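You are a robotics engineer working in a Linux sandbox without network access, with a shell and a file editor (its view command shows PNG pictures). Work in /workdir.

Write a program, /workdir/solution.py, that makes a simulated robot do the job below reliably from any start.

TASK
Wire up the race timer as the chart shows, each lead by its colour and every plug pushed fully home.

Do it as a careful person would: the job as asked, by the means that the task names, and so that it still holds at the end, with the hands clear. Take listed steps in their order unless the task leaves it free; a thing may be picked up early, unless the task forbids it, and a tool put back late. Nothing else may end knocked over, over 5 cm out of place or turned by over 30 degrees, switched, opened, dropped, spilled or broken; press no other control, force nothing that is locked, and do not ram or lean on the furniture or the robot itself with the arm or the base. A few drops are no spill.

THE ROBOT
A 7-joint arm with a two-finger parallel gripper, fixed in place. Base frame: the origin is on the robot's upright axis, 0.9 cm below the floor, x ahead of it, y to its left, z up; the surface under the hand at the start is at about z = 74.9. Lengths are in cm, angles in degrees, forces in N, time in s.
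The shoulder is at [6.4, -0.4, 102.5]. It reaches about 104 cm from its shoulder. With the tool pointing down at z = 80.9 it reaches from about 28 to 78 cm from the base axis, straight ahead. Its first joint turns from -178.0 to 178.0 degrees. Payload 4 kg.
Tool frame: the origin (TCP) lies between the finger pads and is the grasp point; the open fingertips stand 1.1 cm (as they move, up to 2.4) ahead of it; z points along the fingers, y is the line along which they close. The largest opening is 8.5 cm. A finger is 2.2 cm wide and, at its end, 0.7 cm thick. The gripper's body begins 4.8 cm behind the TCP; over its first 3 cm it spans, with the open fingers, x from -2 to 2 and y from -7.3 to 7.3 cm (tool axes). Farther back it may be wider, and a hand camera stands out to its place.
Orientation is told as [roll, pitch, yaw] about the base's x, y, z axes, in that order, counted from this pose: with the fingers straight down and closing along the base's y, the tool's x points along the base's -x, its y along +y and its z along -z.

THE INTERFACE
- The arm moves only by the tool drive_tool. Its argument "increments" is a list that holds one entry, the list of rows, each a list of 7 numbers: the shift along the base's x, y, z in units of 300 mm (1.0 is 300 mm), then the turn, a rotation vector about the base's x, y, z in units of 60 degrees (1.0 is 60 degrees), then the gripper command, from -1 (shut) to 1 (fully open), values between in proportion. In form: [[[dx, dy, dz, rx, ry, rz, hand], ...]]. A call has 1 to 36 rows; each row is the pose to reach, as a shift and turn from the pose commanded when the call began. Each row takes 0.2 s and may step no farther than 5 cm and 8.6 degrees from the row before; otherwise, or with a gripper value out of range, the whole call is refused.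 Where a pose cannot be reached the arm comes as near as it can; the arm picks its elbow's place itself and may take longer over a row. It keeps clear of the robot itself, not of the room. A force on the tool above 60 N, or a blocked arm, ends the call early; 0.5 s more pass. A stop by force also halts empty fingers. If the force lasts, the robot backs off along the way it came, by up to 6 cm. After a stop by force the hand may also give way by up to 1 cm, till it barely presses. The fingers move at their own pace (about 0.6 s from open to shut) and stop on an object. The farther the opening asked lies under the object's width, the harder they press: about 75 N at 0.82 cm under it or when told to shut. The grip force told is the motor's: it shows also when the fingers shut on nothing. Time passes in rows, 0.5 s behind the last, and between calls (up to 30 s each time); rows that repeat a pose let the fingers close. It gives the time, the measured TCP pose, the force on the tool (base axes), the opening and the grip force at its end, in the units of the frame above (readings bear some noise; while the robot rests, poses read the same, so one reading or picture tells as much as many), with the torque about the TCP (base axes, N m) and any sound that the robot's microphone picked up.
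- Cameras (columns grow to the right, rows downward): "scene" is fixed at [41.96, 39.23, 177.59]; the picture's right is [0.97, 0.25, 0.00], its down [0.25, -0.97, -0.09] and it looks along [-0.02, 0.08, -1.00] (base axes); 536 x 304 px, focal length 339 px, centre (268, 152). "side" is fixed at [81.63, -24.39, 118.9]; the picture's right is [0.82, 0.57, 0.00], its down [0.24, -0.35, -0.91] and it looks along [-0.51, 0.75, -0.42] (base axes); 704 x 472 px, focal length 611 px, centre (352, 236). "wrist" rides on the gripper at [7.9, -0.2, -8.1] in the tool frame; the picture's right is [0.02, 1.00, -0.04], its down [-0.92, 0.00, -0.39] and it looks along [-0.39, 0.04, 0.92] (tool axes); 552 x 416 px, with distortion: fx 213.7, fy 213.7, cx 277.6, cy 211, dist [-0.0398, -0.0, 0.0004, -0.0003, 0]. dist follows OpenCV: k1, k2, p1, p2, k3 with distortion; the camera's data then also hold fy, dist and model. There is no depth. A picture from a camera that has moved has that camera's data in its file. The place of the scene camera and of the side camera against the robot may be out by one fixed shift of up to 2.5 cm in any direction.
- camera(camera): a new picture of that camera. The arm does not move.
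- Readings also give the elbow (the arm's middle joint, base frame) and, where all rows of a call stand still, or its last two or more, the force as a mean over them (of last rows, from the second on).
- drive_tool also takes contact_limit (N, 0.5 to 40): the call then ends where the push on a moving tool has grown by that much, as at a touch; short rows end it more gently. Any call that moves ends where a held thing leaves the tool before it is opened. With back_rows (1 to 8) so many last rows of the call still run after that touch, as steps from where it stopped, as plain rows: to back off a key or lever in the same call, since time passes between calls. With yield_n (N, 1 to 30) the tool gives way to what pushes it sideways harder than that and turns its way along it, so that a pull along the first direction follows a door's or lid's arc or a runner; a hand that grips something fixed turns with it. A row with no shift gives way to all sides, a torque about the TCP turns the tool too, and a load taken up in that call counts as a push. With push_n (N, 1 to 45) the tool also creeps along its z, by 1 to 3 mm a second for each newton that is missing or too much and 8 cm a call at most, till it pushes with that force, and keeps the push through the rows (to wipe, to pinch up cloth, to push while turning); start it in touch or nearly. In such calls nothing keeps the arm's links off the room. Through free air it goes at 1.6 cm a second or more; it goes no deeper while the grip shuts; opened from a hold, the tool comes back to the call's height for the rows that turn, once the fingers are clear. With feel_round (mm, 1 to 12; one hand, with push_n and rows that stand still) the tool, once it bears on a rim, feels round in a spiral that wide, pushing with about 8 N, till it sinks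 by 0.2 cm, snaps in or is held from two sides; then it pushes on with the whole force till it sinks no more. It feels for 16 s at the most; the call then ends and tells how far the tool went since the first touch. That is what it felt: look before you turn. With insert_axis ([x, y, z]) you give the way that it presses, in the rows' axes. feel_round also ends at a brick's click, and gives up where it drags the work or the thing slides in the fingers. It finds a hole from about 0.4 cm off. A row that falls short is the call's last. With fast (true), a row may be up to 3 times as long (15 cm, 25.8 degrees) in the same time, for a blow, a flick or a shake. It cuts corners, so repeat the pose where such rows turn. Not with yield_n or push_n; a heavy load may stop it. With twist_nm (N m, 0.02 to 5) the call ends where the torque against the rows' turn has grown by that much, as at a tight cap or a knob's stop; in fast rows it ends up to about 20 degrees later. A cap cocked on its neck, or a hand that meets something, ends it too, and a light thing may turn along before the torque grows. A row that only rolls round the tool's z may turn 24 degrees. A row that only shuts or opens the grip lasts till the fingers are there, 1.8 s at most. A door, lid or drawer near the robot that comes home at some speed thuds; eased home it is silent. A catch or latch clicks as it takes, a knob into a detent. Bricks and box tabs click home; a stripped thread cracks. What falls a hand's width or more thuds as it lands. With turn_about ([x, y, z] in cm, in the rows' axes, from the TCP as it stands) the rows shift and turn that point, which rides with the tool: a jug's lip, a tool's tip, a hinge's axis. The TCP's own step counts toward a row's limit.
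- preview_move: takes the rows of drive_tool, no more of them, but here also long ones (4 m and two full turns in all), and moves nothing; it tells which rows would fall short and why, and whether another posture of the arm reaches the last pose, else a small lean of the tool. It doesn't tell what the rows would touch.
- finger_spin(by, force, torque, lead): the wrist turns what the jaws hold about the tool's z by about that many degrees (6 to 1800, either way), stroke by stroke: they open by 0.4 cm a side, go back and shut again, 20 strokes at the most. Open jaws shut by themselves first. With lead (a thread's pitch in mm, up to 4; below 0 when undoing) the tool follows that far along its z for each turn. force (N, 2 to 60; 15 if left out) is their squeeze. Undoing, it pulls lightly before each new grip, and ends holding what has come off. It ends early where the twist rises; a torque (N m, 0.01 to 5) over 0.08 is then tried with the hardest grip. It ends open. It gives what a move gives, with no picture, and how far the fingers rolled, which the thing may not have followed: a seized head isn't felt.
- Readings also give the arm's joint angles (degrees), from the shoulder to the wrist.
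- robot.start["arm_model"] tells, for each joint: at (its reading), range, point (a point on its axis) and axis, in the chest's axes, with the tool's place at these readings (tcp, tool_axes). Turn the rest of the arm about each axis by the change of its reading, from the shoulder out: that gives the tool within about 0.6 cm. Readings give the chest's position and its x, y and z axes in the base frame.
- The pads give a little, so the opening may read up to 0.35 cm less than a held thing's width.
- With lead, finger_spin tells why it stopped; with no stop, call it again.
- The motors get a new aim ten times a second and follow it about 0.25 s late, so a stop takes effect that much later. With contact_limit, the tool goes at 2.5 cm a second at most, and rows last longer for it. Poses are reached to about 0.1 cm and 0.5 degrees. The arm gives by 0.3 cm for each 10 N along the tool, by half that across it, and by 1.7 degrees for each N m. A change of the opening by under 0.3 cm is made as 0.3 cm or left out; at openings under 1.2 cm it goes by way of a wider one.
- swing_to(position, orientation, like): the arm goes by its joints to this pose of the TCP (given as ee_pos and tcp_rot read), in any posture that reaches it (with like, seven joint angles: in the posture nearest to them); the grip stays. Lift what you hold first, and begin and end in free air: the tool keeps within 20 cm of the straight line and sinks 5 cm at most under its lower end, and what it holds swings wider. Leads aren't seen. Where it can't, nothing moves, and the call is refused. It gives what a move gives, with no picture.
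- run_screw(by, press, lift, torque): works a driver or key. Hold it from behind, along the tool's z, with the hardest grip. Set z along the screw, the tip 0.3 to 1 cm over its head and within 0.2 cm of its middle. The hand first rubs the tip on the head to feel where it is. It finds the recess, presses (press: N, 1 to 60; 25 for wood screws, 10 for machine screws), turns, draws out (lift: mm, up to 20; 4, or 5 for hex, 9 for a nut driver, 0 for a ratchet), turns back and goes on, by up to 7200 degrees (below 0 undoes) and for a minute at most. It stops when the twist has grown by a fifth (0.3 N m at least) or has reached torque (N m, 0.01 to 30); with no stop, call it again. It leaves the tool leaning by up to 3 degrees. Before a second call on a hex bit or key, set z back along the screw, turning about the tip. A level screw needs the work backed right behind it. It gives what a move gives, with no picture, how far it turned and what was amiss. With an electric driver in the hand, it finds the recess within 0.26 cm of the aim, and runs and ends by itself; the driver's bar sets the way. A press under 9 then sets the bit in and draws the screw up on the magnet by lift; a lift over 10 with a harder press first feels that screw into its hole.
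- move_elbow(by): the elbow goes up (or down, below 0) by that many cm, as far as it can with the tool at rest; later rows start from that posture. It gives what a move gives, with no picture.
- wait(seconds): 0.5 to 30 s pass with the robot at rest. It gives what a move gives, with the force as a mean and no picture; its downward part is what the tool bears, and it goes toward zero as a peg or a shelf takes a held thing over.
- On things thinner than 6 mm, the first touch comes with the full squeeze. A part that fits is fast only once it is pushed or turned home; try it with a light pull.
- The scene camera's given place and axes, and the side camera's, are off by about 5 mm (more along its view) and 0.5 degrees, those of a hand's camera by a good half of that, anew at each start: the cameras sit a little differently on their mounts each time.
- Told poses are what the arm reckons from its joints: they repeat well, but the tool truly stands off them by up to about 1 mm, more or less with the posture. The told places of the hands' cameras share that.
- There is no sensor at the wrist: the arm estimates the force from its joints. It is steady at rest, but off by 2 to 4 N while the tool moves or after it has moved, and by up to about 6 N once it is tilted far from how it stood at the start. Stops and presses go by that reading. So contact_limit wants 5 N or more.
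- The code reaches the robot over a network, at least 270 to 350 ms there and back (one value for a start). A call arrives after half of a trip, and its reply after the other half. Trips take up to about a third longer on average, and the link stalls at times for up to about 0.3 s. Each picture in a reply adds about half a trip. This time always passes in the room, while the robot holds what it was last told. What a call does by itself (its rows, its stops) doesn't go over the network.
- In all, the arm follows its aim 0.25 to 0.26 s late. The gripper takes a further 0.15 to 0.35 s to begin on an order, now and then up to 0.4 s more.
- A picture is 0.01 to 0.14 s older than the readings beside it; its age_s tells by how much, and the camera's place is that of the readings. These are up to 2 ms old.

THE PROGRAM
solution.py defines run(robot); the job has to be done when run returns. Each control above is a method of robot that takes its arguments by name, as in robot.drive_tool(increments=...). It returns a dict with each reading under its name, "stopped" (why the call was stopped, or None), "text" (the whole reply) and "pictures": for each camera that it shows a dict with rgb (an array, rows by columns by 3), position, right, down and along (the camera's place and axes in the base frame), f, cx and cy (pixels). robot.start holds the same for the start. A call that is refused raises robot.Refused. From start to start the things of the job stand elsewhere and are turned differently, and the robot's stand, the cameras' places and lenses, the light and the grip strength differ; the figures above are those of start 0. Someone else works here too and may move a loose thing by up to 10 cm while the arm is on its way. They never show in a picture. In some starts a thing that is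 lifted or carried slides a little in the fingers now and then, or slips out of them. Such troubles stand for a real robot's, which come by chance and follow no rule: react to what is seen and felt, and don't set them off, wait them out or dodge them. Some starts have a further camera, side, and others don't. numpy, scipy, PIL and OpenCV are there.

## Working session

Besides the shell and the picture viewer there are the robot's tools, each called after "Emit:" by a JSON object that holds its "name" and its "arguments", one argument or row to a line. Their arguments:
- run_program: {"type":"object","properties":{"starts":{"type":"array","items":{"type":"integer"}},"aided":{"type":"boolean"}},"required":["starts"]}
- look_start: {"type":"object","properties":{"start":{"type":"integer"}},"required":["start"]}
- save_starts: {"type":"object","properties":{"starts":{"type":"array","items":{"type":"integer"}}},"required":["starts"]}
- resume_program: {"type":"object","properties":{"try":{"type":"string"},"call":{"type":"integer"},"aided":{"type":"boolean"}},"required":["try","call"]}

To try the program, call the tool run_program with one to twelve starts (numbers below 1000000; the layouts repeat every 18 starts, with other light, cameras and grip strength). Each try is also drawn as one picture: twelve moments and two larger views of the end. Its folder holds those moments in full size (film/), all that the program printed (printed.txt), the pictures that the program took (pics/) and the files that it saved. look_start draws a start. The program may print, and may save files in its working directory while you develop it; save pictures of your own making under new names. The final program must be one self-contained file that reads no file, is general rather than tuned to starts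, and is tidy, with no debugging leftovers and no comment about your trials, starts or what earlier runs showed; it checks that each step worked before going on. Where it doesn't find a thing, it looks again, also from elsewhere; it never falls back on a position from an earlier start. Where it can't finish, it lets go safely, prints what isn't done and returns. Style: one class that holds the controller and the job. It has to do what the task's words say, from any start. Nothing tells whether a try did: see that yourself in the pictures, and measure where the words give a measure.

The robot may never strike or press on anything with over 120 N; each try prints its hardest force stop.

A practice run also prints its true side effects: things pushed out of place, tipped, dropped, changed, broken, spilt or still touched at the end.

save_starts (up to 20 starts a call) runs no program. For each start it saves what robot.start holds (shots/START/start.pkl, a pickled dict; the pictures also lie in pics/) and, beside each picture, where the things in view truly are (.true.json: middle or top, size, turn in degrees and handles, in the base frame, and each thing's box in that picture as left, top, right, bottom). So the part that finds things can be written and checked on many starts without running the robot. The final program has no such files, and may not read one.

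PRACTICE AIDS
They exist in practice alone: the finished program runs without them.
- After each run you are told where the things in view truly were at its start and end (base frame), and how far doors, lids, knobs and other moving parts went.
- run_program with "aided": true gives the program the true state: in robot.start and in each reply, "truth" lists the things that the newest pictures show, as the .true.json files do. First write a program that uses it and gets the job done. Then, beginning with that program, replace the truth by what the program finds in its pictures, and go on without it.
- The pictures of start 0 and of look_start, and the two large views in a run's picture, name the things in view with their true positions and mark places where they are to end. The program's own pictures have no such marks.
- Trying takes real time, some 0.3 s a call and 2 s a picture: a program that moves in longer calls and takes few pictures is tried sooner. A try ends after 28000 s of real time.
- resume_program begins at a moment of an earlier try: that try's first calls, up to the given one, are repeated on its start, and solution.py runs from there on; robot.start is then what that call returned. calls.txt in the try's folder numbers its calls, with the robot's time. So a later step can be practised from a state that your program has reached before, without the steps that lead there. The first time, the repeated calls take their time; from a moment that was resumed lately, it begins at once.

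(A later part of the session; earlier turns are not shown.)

View /workdir/v/side0.png

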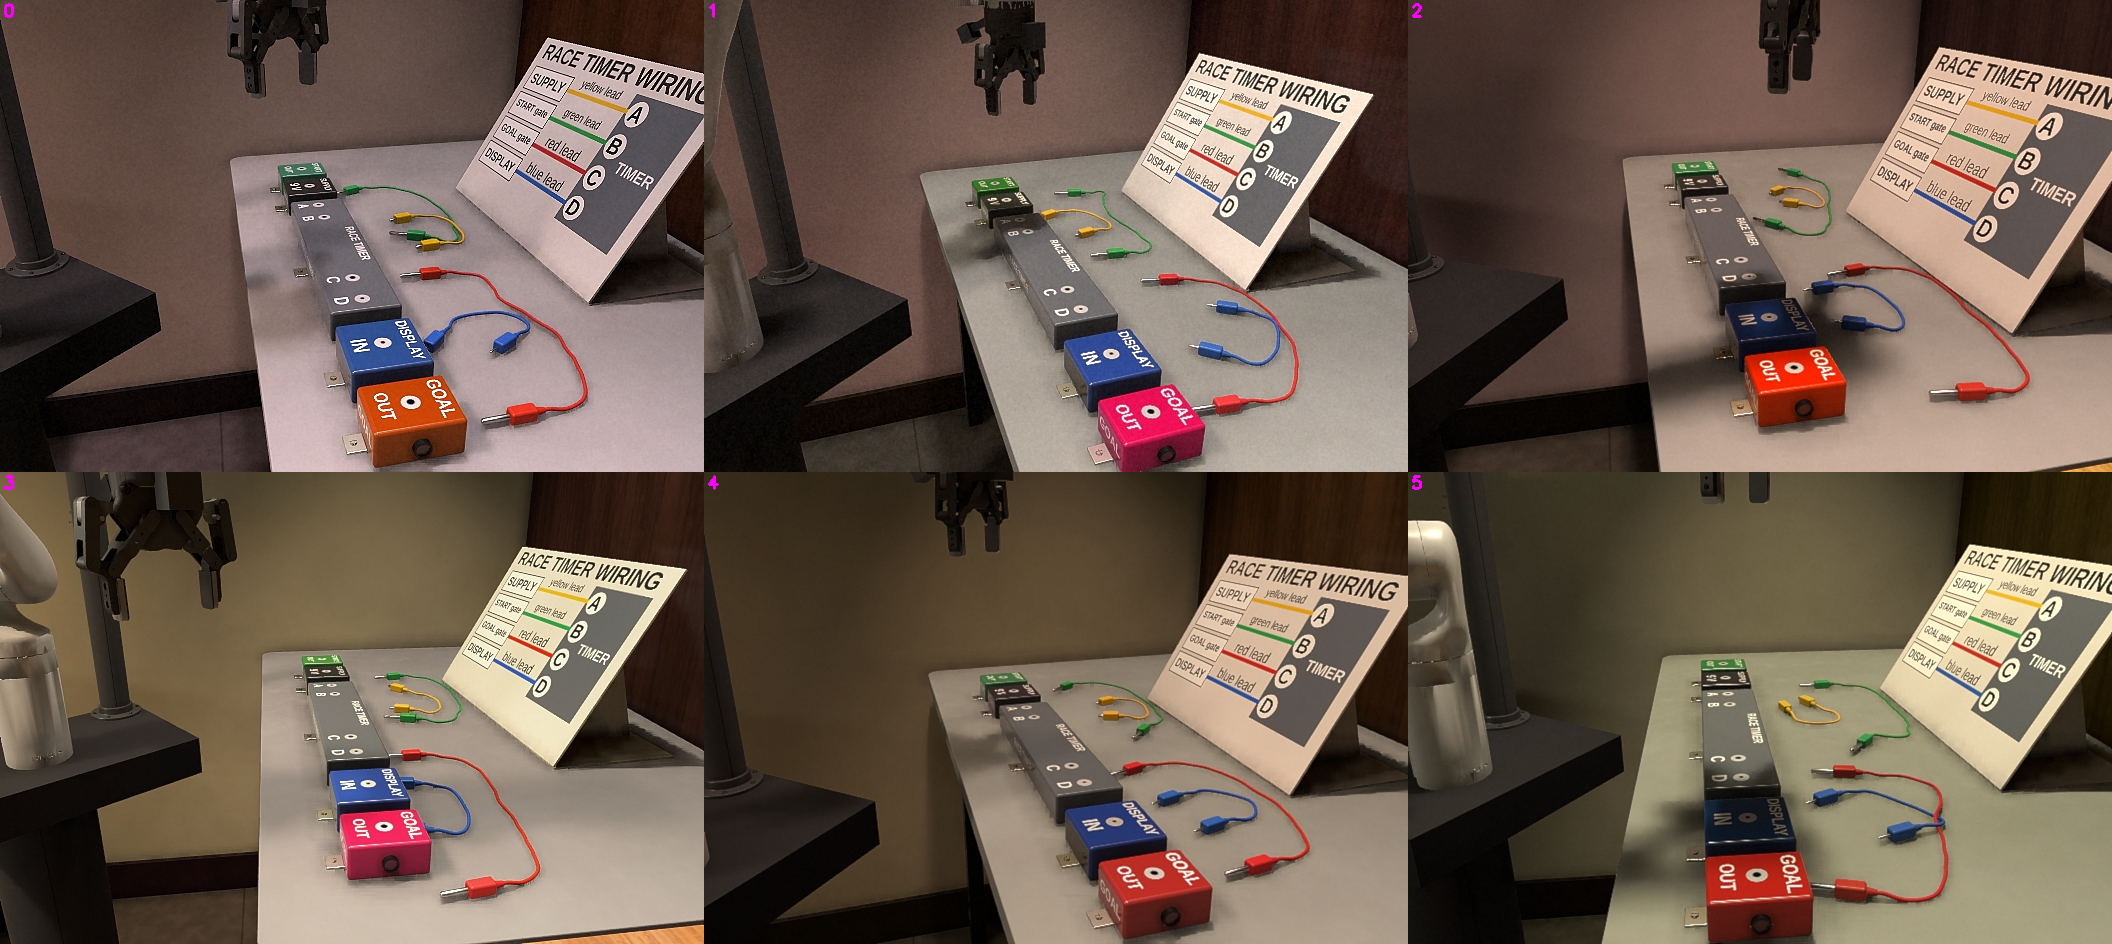

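View /workdir/v/side6.png

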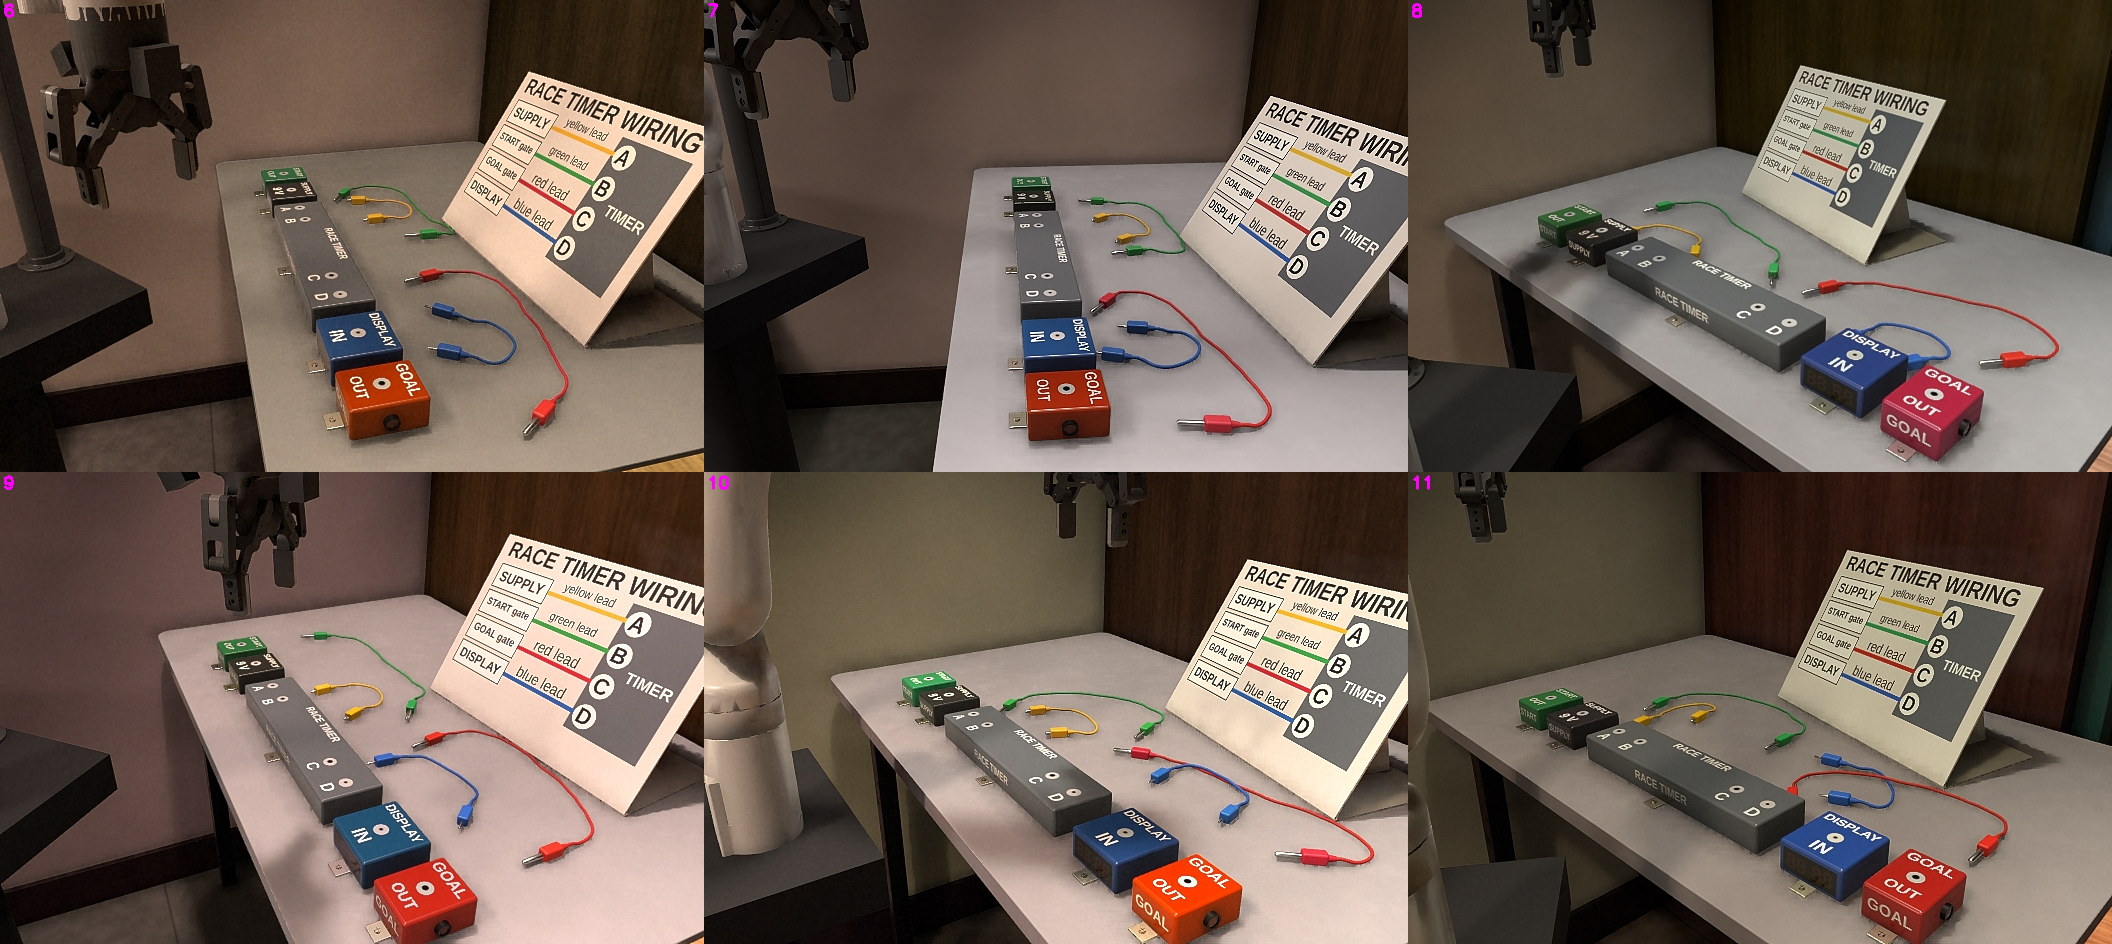

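View /workdir/v/side12.png

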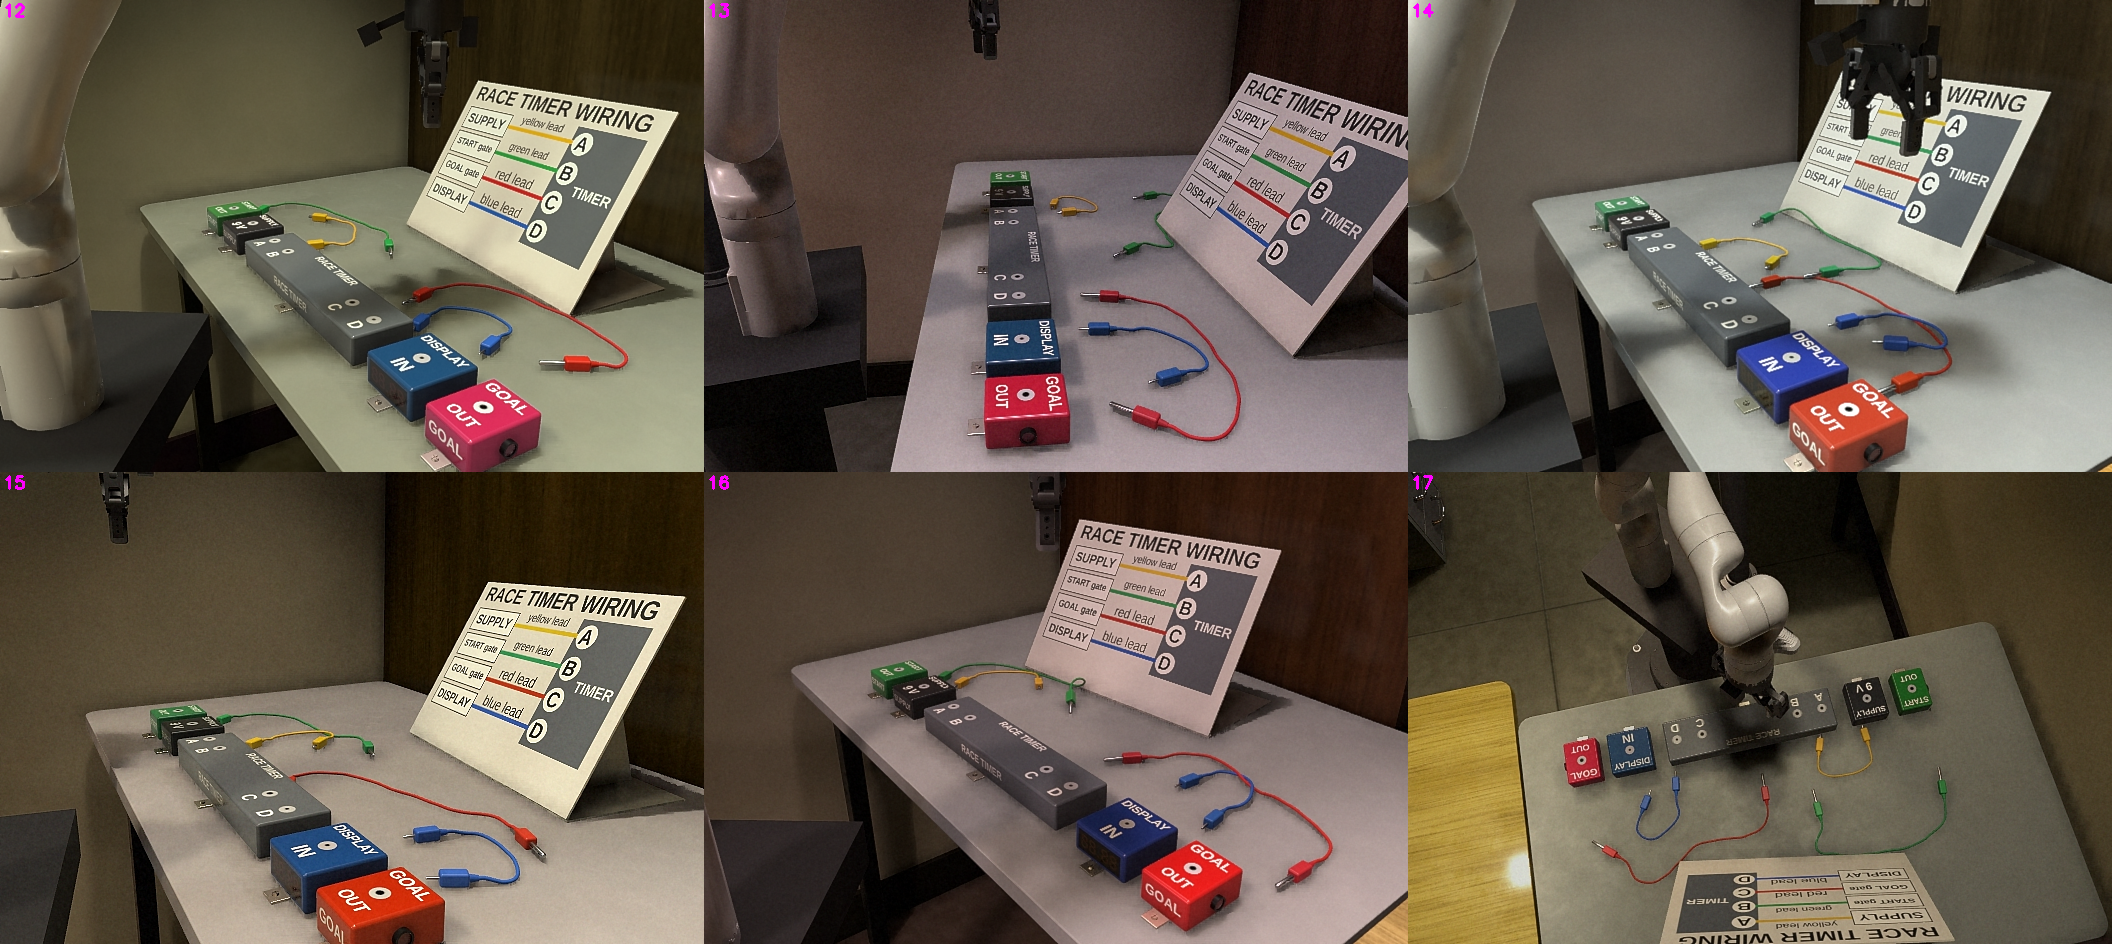

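View /workdir/v/scene.png

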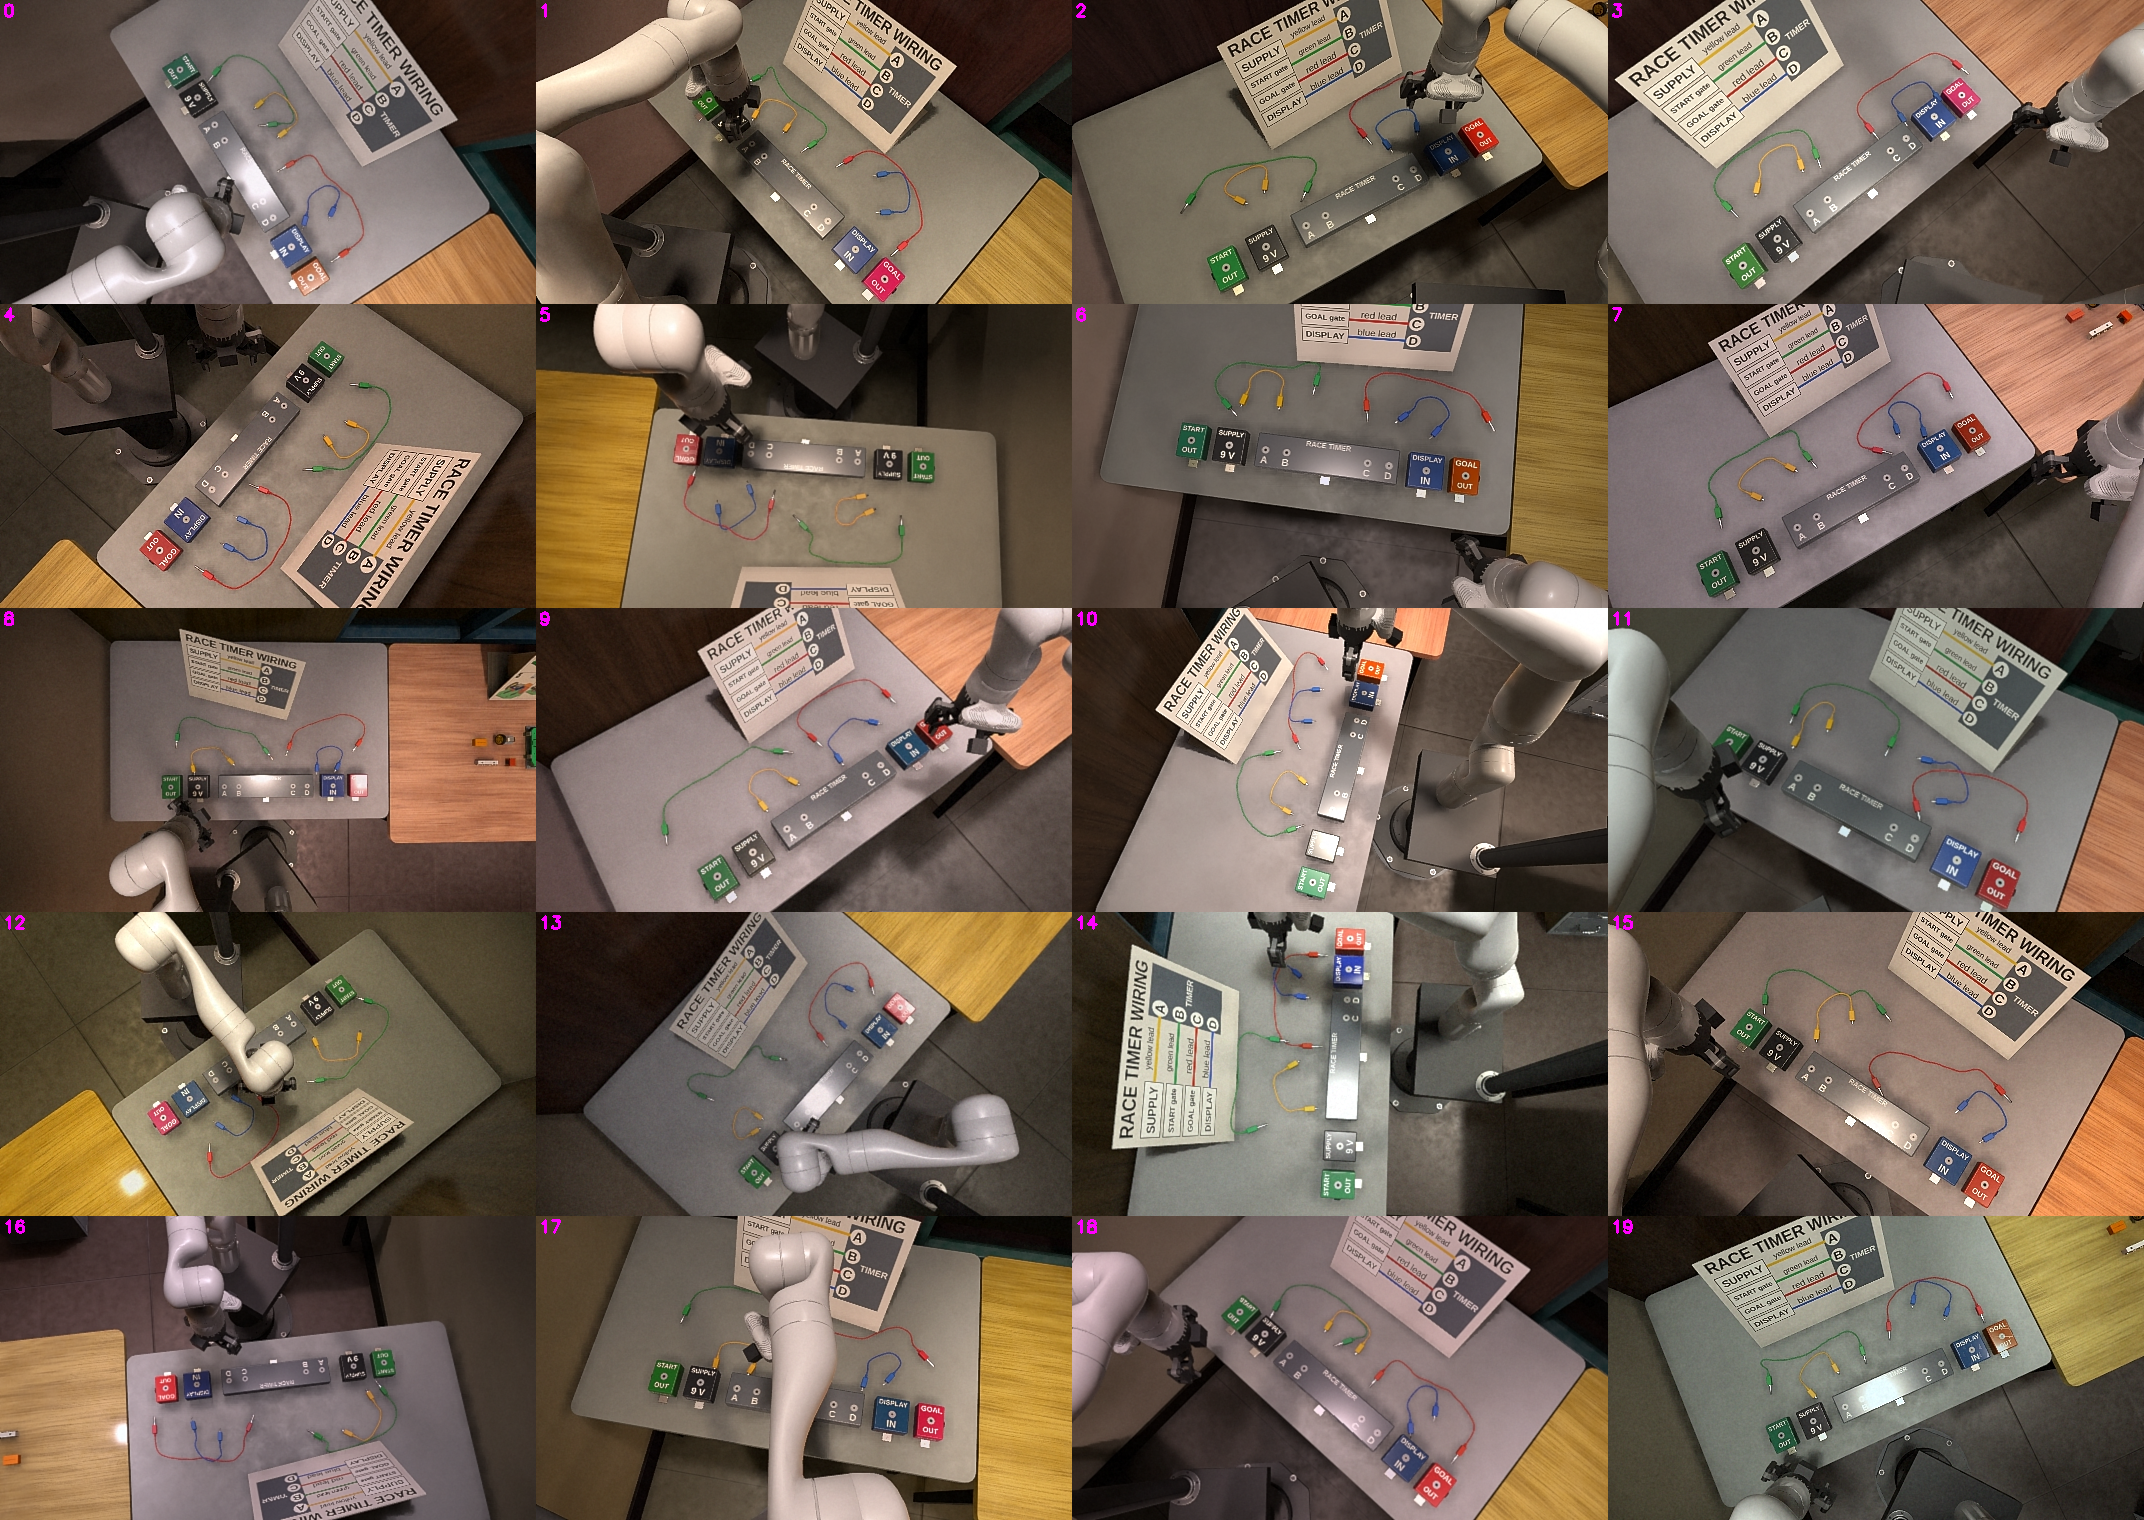

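```bash
cd /workdir; python3 -c "
import json,numpy as np
for i in range(20):
    T={}
    for c in ['scene','side','wrist']:
        for t in json.load(open(f'shots/{i}/pics/000_{c}.true.json'))['things']:
            T[(t['name'],tuple(t['centre']))]=t
    print(i, set(t['name'] for t in T.values() if 'plug' not in t['name'] and 'lead' not in t['name']))
    for k,t in sorted(T.items()):
        if 'plug' in t['name']: print('   ',t['name'][:3],t['centre'],t['size'],t.get('yaw'),t.get('tilt'),'r=%.0f az=%.0f'%(np.hypot(t['centre'][0]-6,t['centre'][1]),np.degrees(np.arctan2(t['centre'][1],t['centre'][0]-6))))
"
python3 -c "
import cv2
a=cv2.imread('/workdir/shots/7/pics/000_side.png')[270:460,280:600]
b=cv2.imread('/workdir/shots/13/pics/000_side.png')[270:460,260:580]
import numpy as np
cv2.imwrite('/workdir/v/a.png',cv2.resize(np.vstack([a,b]),None,fx=4,fy=4,interpolation=cv2.INTER_CUBIC))
"
```

```text
0 set()
    blu [55.4, 30.9, 75.7] [1.5, 1.5, 5.4] -1.0 90 r=58 az=32
    blu [62.5, 35.3, 75.7] [1.5, 1.5, 5.4] -13.0 90 r=67 az=32
    gre [17.8, 66.8, 75.7] [1.5, 1.5, 6.9] -24.0 90 r=68 az=80
    gre [38.0, 55.9, 75.7] [1.5, 1.5, 6.9] -70.0 90 r=64 az=60
    red [46.3, 45.2, 75.7] [1.5, 1.5, 6.9] -46.0 90 r=61 az=48
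    red [68.0, 24.0, 75.7] [1.5, 1.5, 6.9] -41.0 90 r=66 az=21
    yel [33.5, 61.2, 75.7] [1.5, 1.5, 4.9] -32.0 90 r=67 az=66
    yel [42.6, 54.3, 75.7] [1.5, 1.5, 4.9] -38.0 90 r=65 az=56
1 {'wiring chart'}
    blu [56.3, 43.7, 74.7] [1.4, 1.4, 5.2] -73.0 90 r=67 az=41
    blu [57.8, 32.7, 74.7] [1.4, 1.4, 5.2] -81.0 90 r=61 az=32
    gre [13.6, 70.7, 74.7] [1.4, 1.4, 6.8] -53.0 90 r=71 az=84
    gre [34.6, 49.8, 74.7] [1.4, 1.4, 6.8] -46.0 90 r=57 az=60
    red [45.6, 46.2, 74.7] [1.4, 1.4, 6.8] -51.0 90 r=61 az=49
    red [62.2, 23.6, 74.7] [1.4, 1.4, 6.8] -45.0 90 r=61 az=23
    yel [16.6, 58.2, 74.7] [1.4, 1.4, 4.8] -17.0 90 r=59 az=80
    yel [27.0, 54.9, 74.7] [1.4, 1.4, 4.8] -26.0 90 r=59 az=69
2 {'wiring chart'}
    blu [50.7, 28.7, 75.0] [1.4, 1.4, 5.1] -54.0 90 r=53 az=33
    blu [56.4, 20.8, 75.0] [1.4, 1.4, 5.1] -85.0 90 r=55 az=22
    gre [32.3, 78.4, 75.0] [1.4, 1.4, 6.6] -114.0 90 r=83 az=71
    gre [37.0, 49.1, 75.0] [1.4, 1.4, 6.6] -109.0 90 r=58 az=58
    red [53.1, 34.9, 75.0] [1.4, 1.4, 6.6] -50.0 90 r=59 az=37
    red [69.1, 10.9, 75.0] [1.4, 1.4, 6.6] -67.0 90 r=64 az=10
    yel [33.5, 65.6, 75.0] [1.4, 1.4, 4.6] -23.0 90 r=71 az=67
    yel [37.9, 59.7, 75.0] [1.4, 1.4, 4.6] -90.0 90 r=68 az=62
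3 set()
    blu [52.4, 31.6, 75.5] [1.5, 1.5, 5.3] -44.0 90 r=56 az=34
    blu [60.9, 23.4, 75.5] [1.5, 1.5, 5.3] -46.0 90 r=60 az=23
    gre [16.9, 68.8, 75.5] [1.5, 1.5, 6.8] -28.0 90 r=70 az=81
    gre [35.8, 51.2, 75.5] [1.5, 1.5, 6.8] -54.0 90 r=59 az=60
    red [46.8, 38.9, 75.5] [1.5, 1.5, 6.8] -37.0 90 r=56 az=44
    red [72.1, 19.2, 75.5] [1.5, 1.5, 6.8] -29.0 90 r=69 az=16
    yel [23.8, 63.8, 75.5] [1.5, 1.5, 4.8] -83.0 90 r=66 az=74
    yel [32.7, 54.7, 75.5] [1.5, 1.5, 4.8] -55.0 90 r=61 az=64
4 set()
    blu [51.0, 36.7, 74.9] [1.4, 1.4, 5.2] -34.0 90 r=58 az=39
    blu [57.5, 32.1, 74.9] [1.4, 1.4, 5.2] -36.0 90 r=61 az=32
    gre [18.1, 77.6, 74.9] [1.4, 1.4, 6.7] -15.0 90 r=79 az=81
    gre [40.7, 58.9, 74.9] [1.4, 1.4, 6.7] -6.0 90 r=68 az=59
    red [43.6, 43.0, 74.9] [1.4, 1.4, 6.7] -32.0 90 r=57 az=49
    red [62.9, 25.3, 74.9] [1.4, 1.4, 6.7] -42.0 90 r=62 az=24
    yel [29.5, 72.2, 74.9] [1.4, 1.4, 4.8] -32.0 90 r=76 az=72
    yel [33.4, 64.3, 74.9] [1.4, 1.4, 4.8] -67.0 90 r=70 az=67
5 set()
    blu [53.1, 16.5, 74.8] [1.5, 1.5, 5.4] -31.0 90 r=50 az=19
    blu [63.5, 12.9, 74.8] [1.5, 1.5, 5.4] -41.0 87 r=59 az=13
    gre [33.6, 59.1, 74.8] [1.5, 1.5, 7.0] -52.0 90 r=65 az=65
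    gre [51.4, 35.1, 74.8] [1.5, 1.5, 7.0] -7.0 90 r=57 az=38
    red [51.7, 24.2, 74.8] [1.5, 1.5, 7.0] -65.0 90 r=52 az=28
    red [61.3, 0.5, 74.8] [1.5, 1.5, 7.0] -71.0 90 r=55 az=1
    yel [34.0, 44.3, 74.8] [1.5, 1.5, 4.9] -132.0 90 r=52 az=58
    yel [36.2, 49.0, 74.8] [1.5, 1.5, 4.9] -117.0 90 r=58 az=58
6 set()
    blu [56.9, 42.1, 75.5] [1.5, 1.5, 5.4] -83.0 90 r=66 az=40
    blu [62.4, 34.2, 75.5] [1.5, 1.5, 5.4] -71.0 90 r=66 az=31
    gre [17.8, 68.3, 75.5] [1.5, 1.5, 7.0] 11.0 90 r=69 az=80
    gre [41.4, 62.1, 75.5] [1.5, 1.5, 7.0] -44.0 90 r=71 az=60
    red [49.8, 48.9, 75.5] [1.5, 1.5, 7.0] -27.0 90 r=66 az=48
    red [76.3, 29.8, 75.5] [1.5, 1.5, 7.0] -4.0 90 r=76 az=23
    yel [22.3, 68.1, 75.5] [1.5, 1.5, 4.9] -52.0 90 r=70 az=77
    yel [30.5, 62.6, 75.5] [1.5, 1.5, 4.9] -36.0 90 r=67 az=69
7 set()
    blu [70.0, 9.8, 74.1] [1.4, 1.4, 5.0] -74.0 90 r=65 az=9
    blu [70.4, 17.0, 74.1] [1.4, 1.4, 5.0] -70.0 89 r=67 az=15
    gre [44.1, 59.6, 74.1] [1.4, 1.4, 6.5] -67.0 90 r=71 az=57
    gre [60.5, 39.3, 74.1] [1.4, 1.4, 6.5] -47.0 90 r=67 az=36
    red [64.0, 20.8, 74.1] [1.4, 1.4, 6.5] -9.0 90 r=62 az=20
    red [83.7, 3.3, 74.1] [1.4, 1.4, 6.5] -65.0 90 r=78 az=2
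    yel [49.6, 51.3, 74.1] [1.4, 1.4, 4.6] -21.0 90 r=67 az=50
    yel [57.8, 43.9, 74.1] [1.4, 1.4, 4.6] -25.0 90 r=68 az=40
8 set()
    blu [48.1, 32.3, 75.4] [1.5, 1.5, 5.3] -40.0 90 r=53 az=37
    blu [55.1, 28.1, 75.4] [1.5, 1.5, 5.3] -62.0 90 r=57 az=30
    gre [10.7, 73.1, 75.4] [1.5, 1.5, 6.8] -43.0 90 r=73 az=86
    gre [36.1, 48.6, 75.4] [1.5, 1.5, 6.8] 3.0 90 r=57 az=58
    red [43.8, 45.2, 75.4] [1.5, 1.5, 6.8] -56.0 90 r=59 az=50
    red [66.6, 30.4, 75.4] [1.5, 1.5, 6.8] -71.0 90 r=68 az=27
    yel [9.2, 60.4, 75.4] [1.5, 1.5, 4.8] -25.0 90 r=60 az=87
    yel [22.6, 54.3, 75.4] [1.5, 1.5, 4.8] 9.0 90 r=57 az=73
9 set()
    blu [54.5, 35.1, 74.0] [1.4, 1.4, 5.2] -48.0 90 r=60 az=36
    blu [68.3, 26.7, 74.0] [1.4, 1.4, 5.2] -3.0 90 r=68 az=23
    gre [25.1, 76.4, 74.0] [1.4, 1.4, 6.7] -63.0 90 r=79 az=76
    gre [53.9, 51.6, 74.0] [1.4, 1.4, 6.7] 6.0 90 r=70 az=47
    red [59.4, 43.0, 74.0] [1.4, 1.4, 6.7] -35.0 90 r=69 az=39
    red [78.6, 23.3, 74.0] [1.4, 1.4, 6.7] -43.0 90 r=76 az=18
    yel [37.0, 53.1, 74.0] [1.4, 1.4, 4.8] -41.0 90 r=61 az=60
    yel [45.4, 46.6, 74.0] [1.4, 1.4, 4.8] -19.0 90 r=61 az=50
10 set()
    blu [54.7, -15.0, 74.1] [1.4, 1.4, 5.1] -77.0 89 r=51 az=-17
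    blu [55.0, -27.4, 74.1] [1.4, 1.4, 5.1] -75.0 90 r=56 az=-29
    gre [50.2, 20.1, 74.1] [1.4, 1.4, 6.6] -59.0 90 r=49 az=24
    gre [63.4, -1.7, 74.1] [1.4, 1.4, 6.6] -68.0 90 r=57 az=-2
    red [55.3, -38.3, 74.1] [1.4, 1.4, 6.6] -132.0 90 r=62 az=-38
    red [56.8, -7.1, 74.1] [1.4, 1.4, 6.6] -143.0 90 r=51 az=-8
    yel [51.6, 5.4, 74.1] [1.4, 1.4, 4.6] -118.0 90 r=46 az=7
    yel [53.8, 15.6, 74.1] [1.4, 1.4, 4.6] -107.0 90 r=50 az=18
11 set()
    blu [50.2, 28.6, 74.3] [1.4, 1.4, 5.2] -119.0 90 r=53 az=33
    blu [52.4, 39.7, 74.3] [1.4, 1.4, 5.2] -131.0 90 r=61 az=41
    gre [28.2, 67.1, 74.3] [1.4, 1.4, 6.7] -43.0 90 r=71 az=72
    gre [46.4, 47.3, 74.3] [1.4, 1.4, 6.7] -52.0 90 r=62 az=49
    red [44.2, 29.3, 74.3] [1.4, 1.4, 6.7] -16.0 90 r=48 az=37
    red [63.1, 14.3, 74.3] [1.4, 1.4, 6.7] -54.0 90 r=59 az=14
    yel [25.4, 59.1, 74.3] [1.4, 1.4, 4.7] -46.0 90 r=62 az=72
    yel [35.1, 59.8, 74.3] [1.4, 1.4, 4.7] -39.0 90 r=67 az=64
12 {'wiring chart'}
    blu [45.6, 17.8, 75.7] [1.5, 1.5, 5.2] -32.0 90 r=43 az=24
    blu [53.9, 12.5, 75.7] [1.5, 1.5, 5.2] -36.0 90 r=50 az=15
    gre [14.8, 63.2, 75.7] [1.5, 1.5, 6.8] -21.0 90 r=64 az=82
    gre [41.3, 44.6, 75.7] [1.5, 1.5, 6.8] 6.0 90 r=57 az=52
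    red [45.6, 25.7, 75.7] [1.5, 1.5, 6.8] -42.0 90 r=47 az=33
    red [62.5, 9.1, 75.7] [1.5, 1.5, 6.8] -90.0 90 r=57 az=9
    yel [27.5, 59.8, 75.7] [1.5, 1.5, 4.8] -103.0 90 r=64 az=70
    yel [28.5, 45.2, 75.7] [1.5, 1.5, 4.8] -71.0 90 r=50 az=64
13 set()
    blu [46.6, -16.3, 74.9] [1.4, 1.4, 5.2] -106.0 90 r=44 az=-22
    blu [50.8, -28.1, 74.9] [1.4, 1.4, 5.2] -85.0 90 r=53 az=-32
    gre [59.9, 4.5, 74.9] [1.4, 1.4, 6.7] -67.0 88 r=54 az=5
    gre [74.1, 27.4, 74.9] [1.4, 1.4, 6.7] -83.0 90 r=73 az=22
    red [45.0, -32.7, 74.9] [1.4, 1.4, 6.7] -137.0 90 r=51 az=-40
    red [50.3, -8.5, 74.9] [1.4, 1.4, 6.7] -114.0 90 r=45 az=-11
    yel [54.2, 28.9, 74.9] [1.4, 1.4, 4.7] -28.0 90 r=56 az=31
    yel [55.7, 23.9, 74.9] [1.4, 1.4, 4.7] -94.0 90 r=55 az=26
14 {'wiring chart'}
    blu [52.1, -4.0, 75.0] [1.5, 1.5, 5.4] -94.0 90 r=46 az=-5
    blu [54.4, -11.1, 75.0] [1.5, 1.5, 5.4] -126.0 89 r=50 az=-13
    gre [57.5, 10.0, 75.0] [1.5, 1.5, 7.0] -94.0 90 r=52 az=11
    gre [60.1, 36.0, 75.0] [1.5, 1.5, 7.0] -65.0 87 r=65 az=34
    red [47.7, 10.9, 75.0] [1.5, 1.5, 7.0] -87.0 90 r=43 az=15
    red [49.4, -18.1, 75.0] [1.5, 1.5, 7.0] -87.0 90 r=47 az=-23
    yel [45.8, 29.1, 75.0] [1.5, 1.5, 4.9] -80.0 90 r=49 az=36
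    yel [52.2, 17.0, 75.0] [1.5, 1.5, 4.9] -54.0 90 r=49 az=20
15 set()
    blu [52.6, -10.5, 75.1] [1.4, 1.4, 5.2] -108.0 90 r=48 az=-13
    blu [54.2, -0.7, 75.1] [1.4, 1.4, 5.2] -92.0 90 r=48 az=-1
    gre [38.4, 56.9, 75.1] [1.4, 1.4, 6.7] -46.0 90 r=65 az=60
    gre [58.9, 31.5, 75.1] [1.4, 1.4, 6.7] -8.0 90 r=62 az=31
    red [43.0, 18.6, 75.1] [1.4, 1.4, 6.7] -18.0 90 r=41 az=27
    red [64.1, -6.0, 75.1] [1.4, 1.4, 6.7] -7.0 90 r=58 az=-6
    yel [41.9, 40.2, 75.1] [1.4, 1.4, 4.8] -49.0 90 r=54 az=48
    yel [52.2, 37.1, 75.1] [1.4, 1.4, 4.8] -42.0 88 r=59 az=39
16 set()
    blu [58.3, 32.0, 74.3] [1.4, 1.4, 5.1] -56.0 90 r=61 az=31
    blu [59.9, 22.9, 74.3] [1.4, 1.4, 5.1] -42.0 89 r=59 az=23
    gre [17.4, 68.5, 74.3] [1.4, 1.4, 6.6] -23.0 90 r=69 az=81
    gre [42.0, 57.7, 74.7] [1.4, 1.4, 6.6] -9.0 75 r=68 az=58
    red [50.1, 38.2, 74.3] [1.4, 1.4, 6.6] -81.0 90 r=58 az=41
    red [66.9, 12.5, 74.3] [1.4, 1.4, 6.6] -52.0 90 r=62 az=12
    yel [21.5, 66.3, 74.3] [1.4, 1.4, 4.7] -27.0 90 r=68 az=77
    yel [35.9, 66.3, 74.3] [1.4, 1.4, 4.7] 6.0 90 r=73 az=66
17 {'wiring chart'}
    blu [40.5, 38.2, 74.5] [1.5, 1.5, 5.3] -47.0 90 r=51 az=48
    blu [47.3, 36.0, 74.5] [1.5, 1.5, 5.3] -71.0 90 r=55 az=41
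    gre [5.4, 81.2, 74.5] [1.5, 1.5, 6.8] -46.0 90 r=81 az=90
    gre [25.5, 63.8, 74.5] [1.5, 1.5, 6.8] -38.0 90 r=67 az=73
    red [29.8, 53.4, 74.5] [1.5, 1.5, 6.8] -42.0 90 r=58 az=66
    red [59.6, 36.2, 74.5] [1.5, 1.5, 6.8] 10.0 90 r=65 az=34
    yel [7.1, 62.7, 74.5] [1.5, 1.5, 4.8] -36.0 90 r=63 az=89
    yel [15.0, 56.5, 74.5] [1.5, 1.5, 4.8] -58.0 90 r=57 az=81
18 set()
    blu [55.5, 30.8, 75.7] [1.5, 1.5, 5.4] -2.0 90 r=58 az=32
    blu [62.7, 35.3, 75.7] [1.5, 1.5, 5.4] -13.0 90 r=67 az=32
    gre [17.8, 66.8, 75.7] [1.5, 1.5, 6.9] -26.0 90 r=68 az=80
    gre [38.0, 56.0, 75.7] [1.5, 1.5, 6.9] -71.0 90 r=64 az=60
    red [47.1, 45.2, 75.7] [1.5, 1.5, 6.9] -42.0 90 r=61 az=48
    red [68.0, 24.0, 75.7] [1.5, 1.5, 6.9] -42.0 90 r=66 az=21
    yel [33.6, 61.2, 75.7] [1.5, 1.5, 4.9] -32.0 90 r=67 az=66
    yel [42.5, 54.0, 75.7] [1.5, 1.5, 4.9] -37.0 90 r=65 az=56
19 set()
    blu [56.6, 43.6, 74.7] [1.4, 1.4, 5.2] -71.0 90 r=67 az=41
    blu [57.8, 32.7, 74.7] [1.4, 1.4, 5.2] -81.0 90 r=61 az=32
    gre [13.6, 70.7, 74.7] [1.4, 1.4, 6.8] -53.0 90 r=71 az=84
    gre [34.6, 49.8, 74.7] [1.4, 1.4, 6.8] -46.0 90 r=57 az=60
    red [44.9, 46.1, 74.7] [1.4, 1.4, 6.8] -59.0 90 r=60 az=50
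    red [62.3, 23.2, 74.7] [1.4, 1.4, 6.8] -41.0 90 r=61 az=22
    yel [16.9, 58.0, 74.7] [1.4, 1.4, 4.8] -20.0 90 r=59 az=79
    yel [26.9, 55.3, 74.7] [1.4, 1.4, 4.8] -33.0 90 r=59 az=69
```

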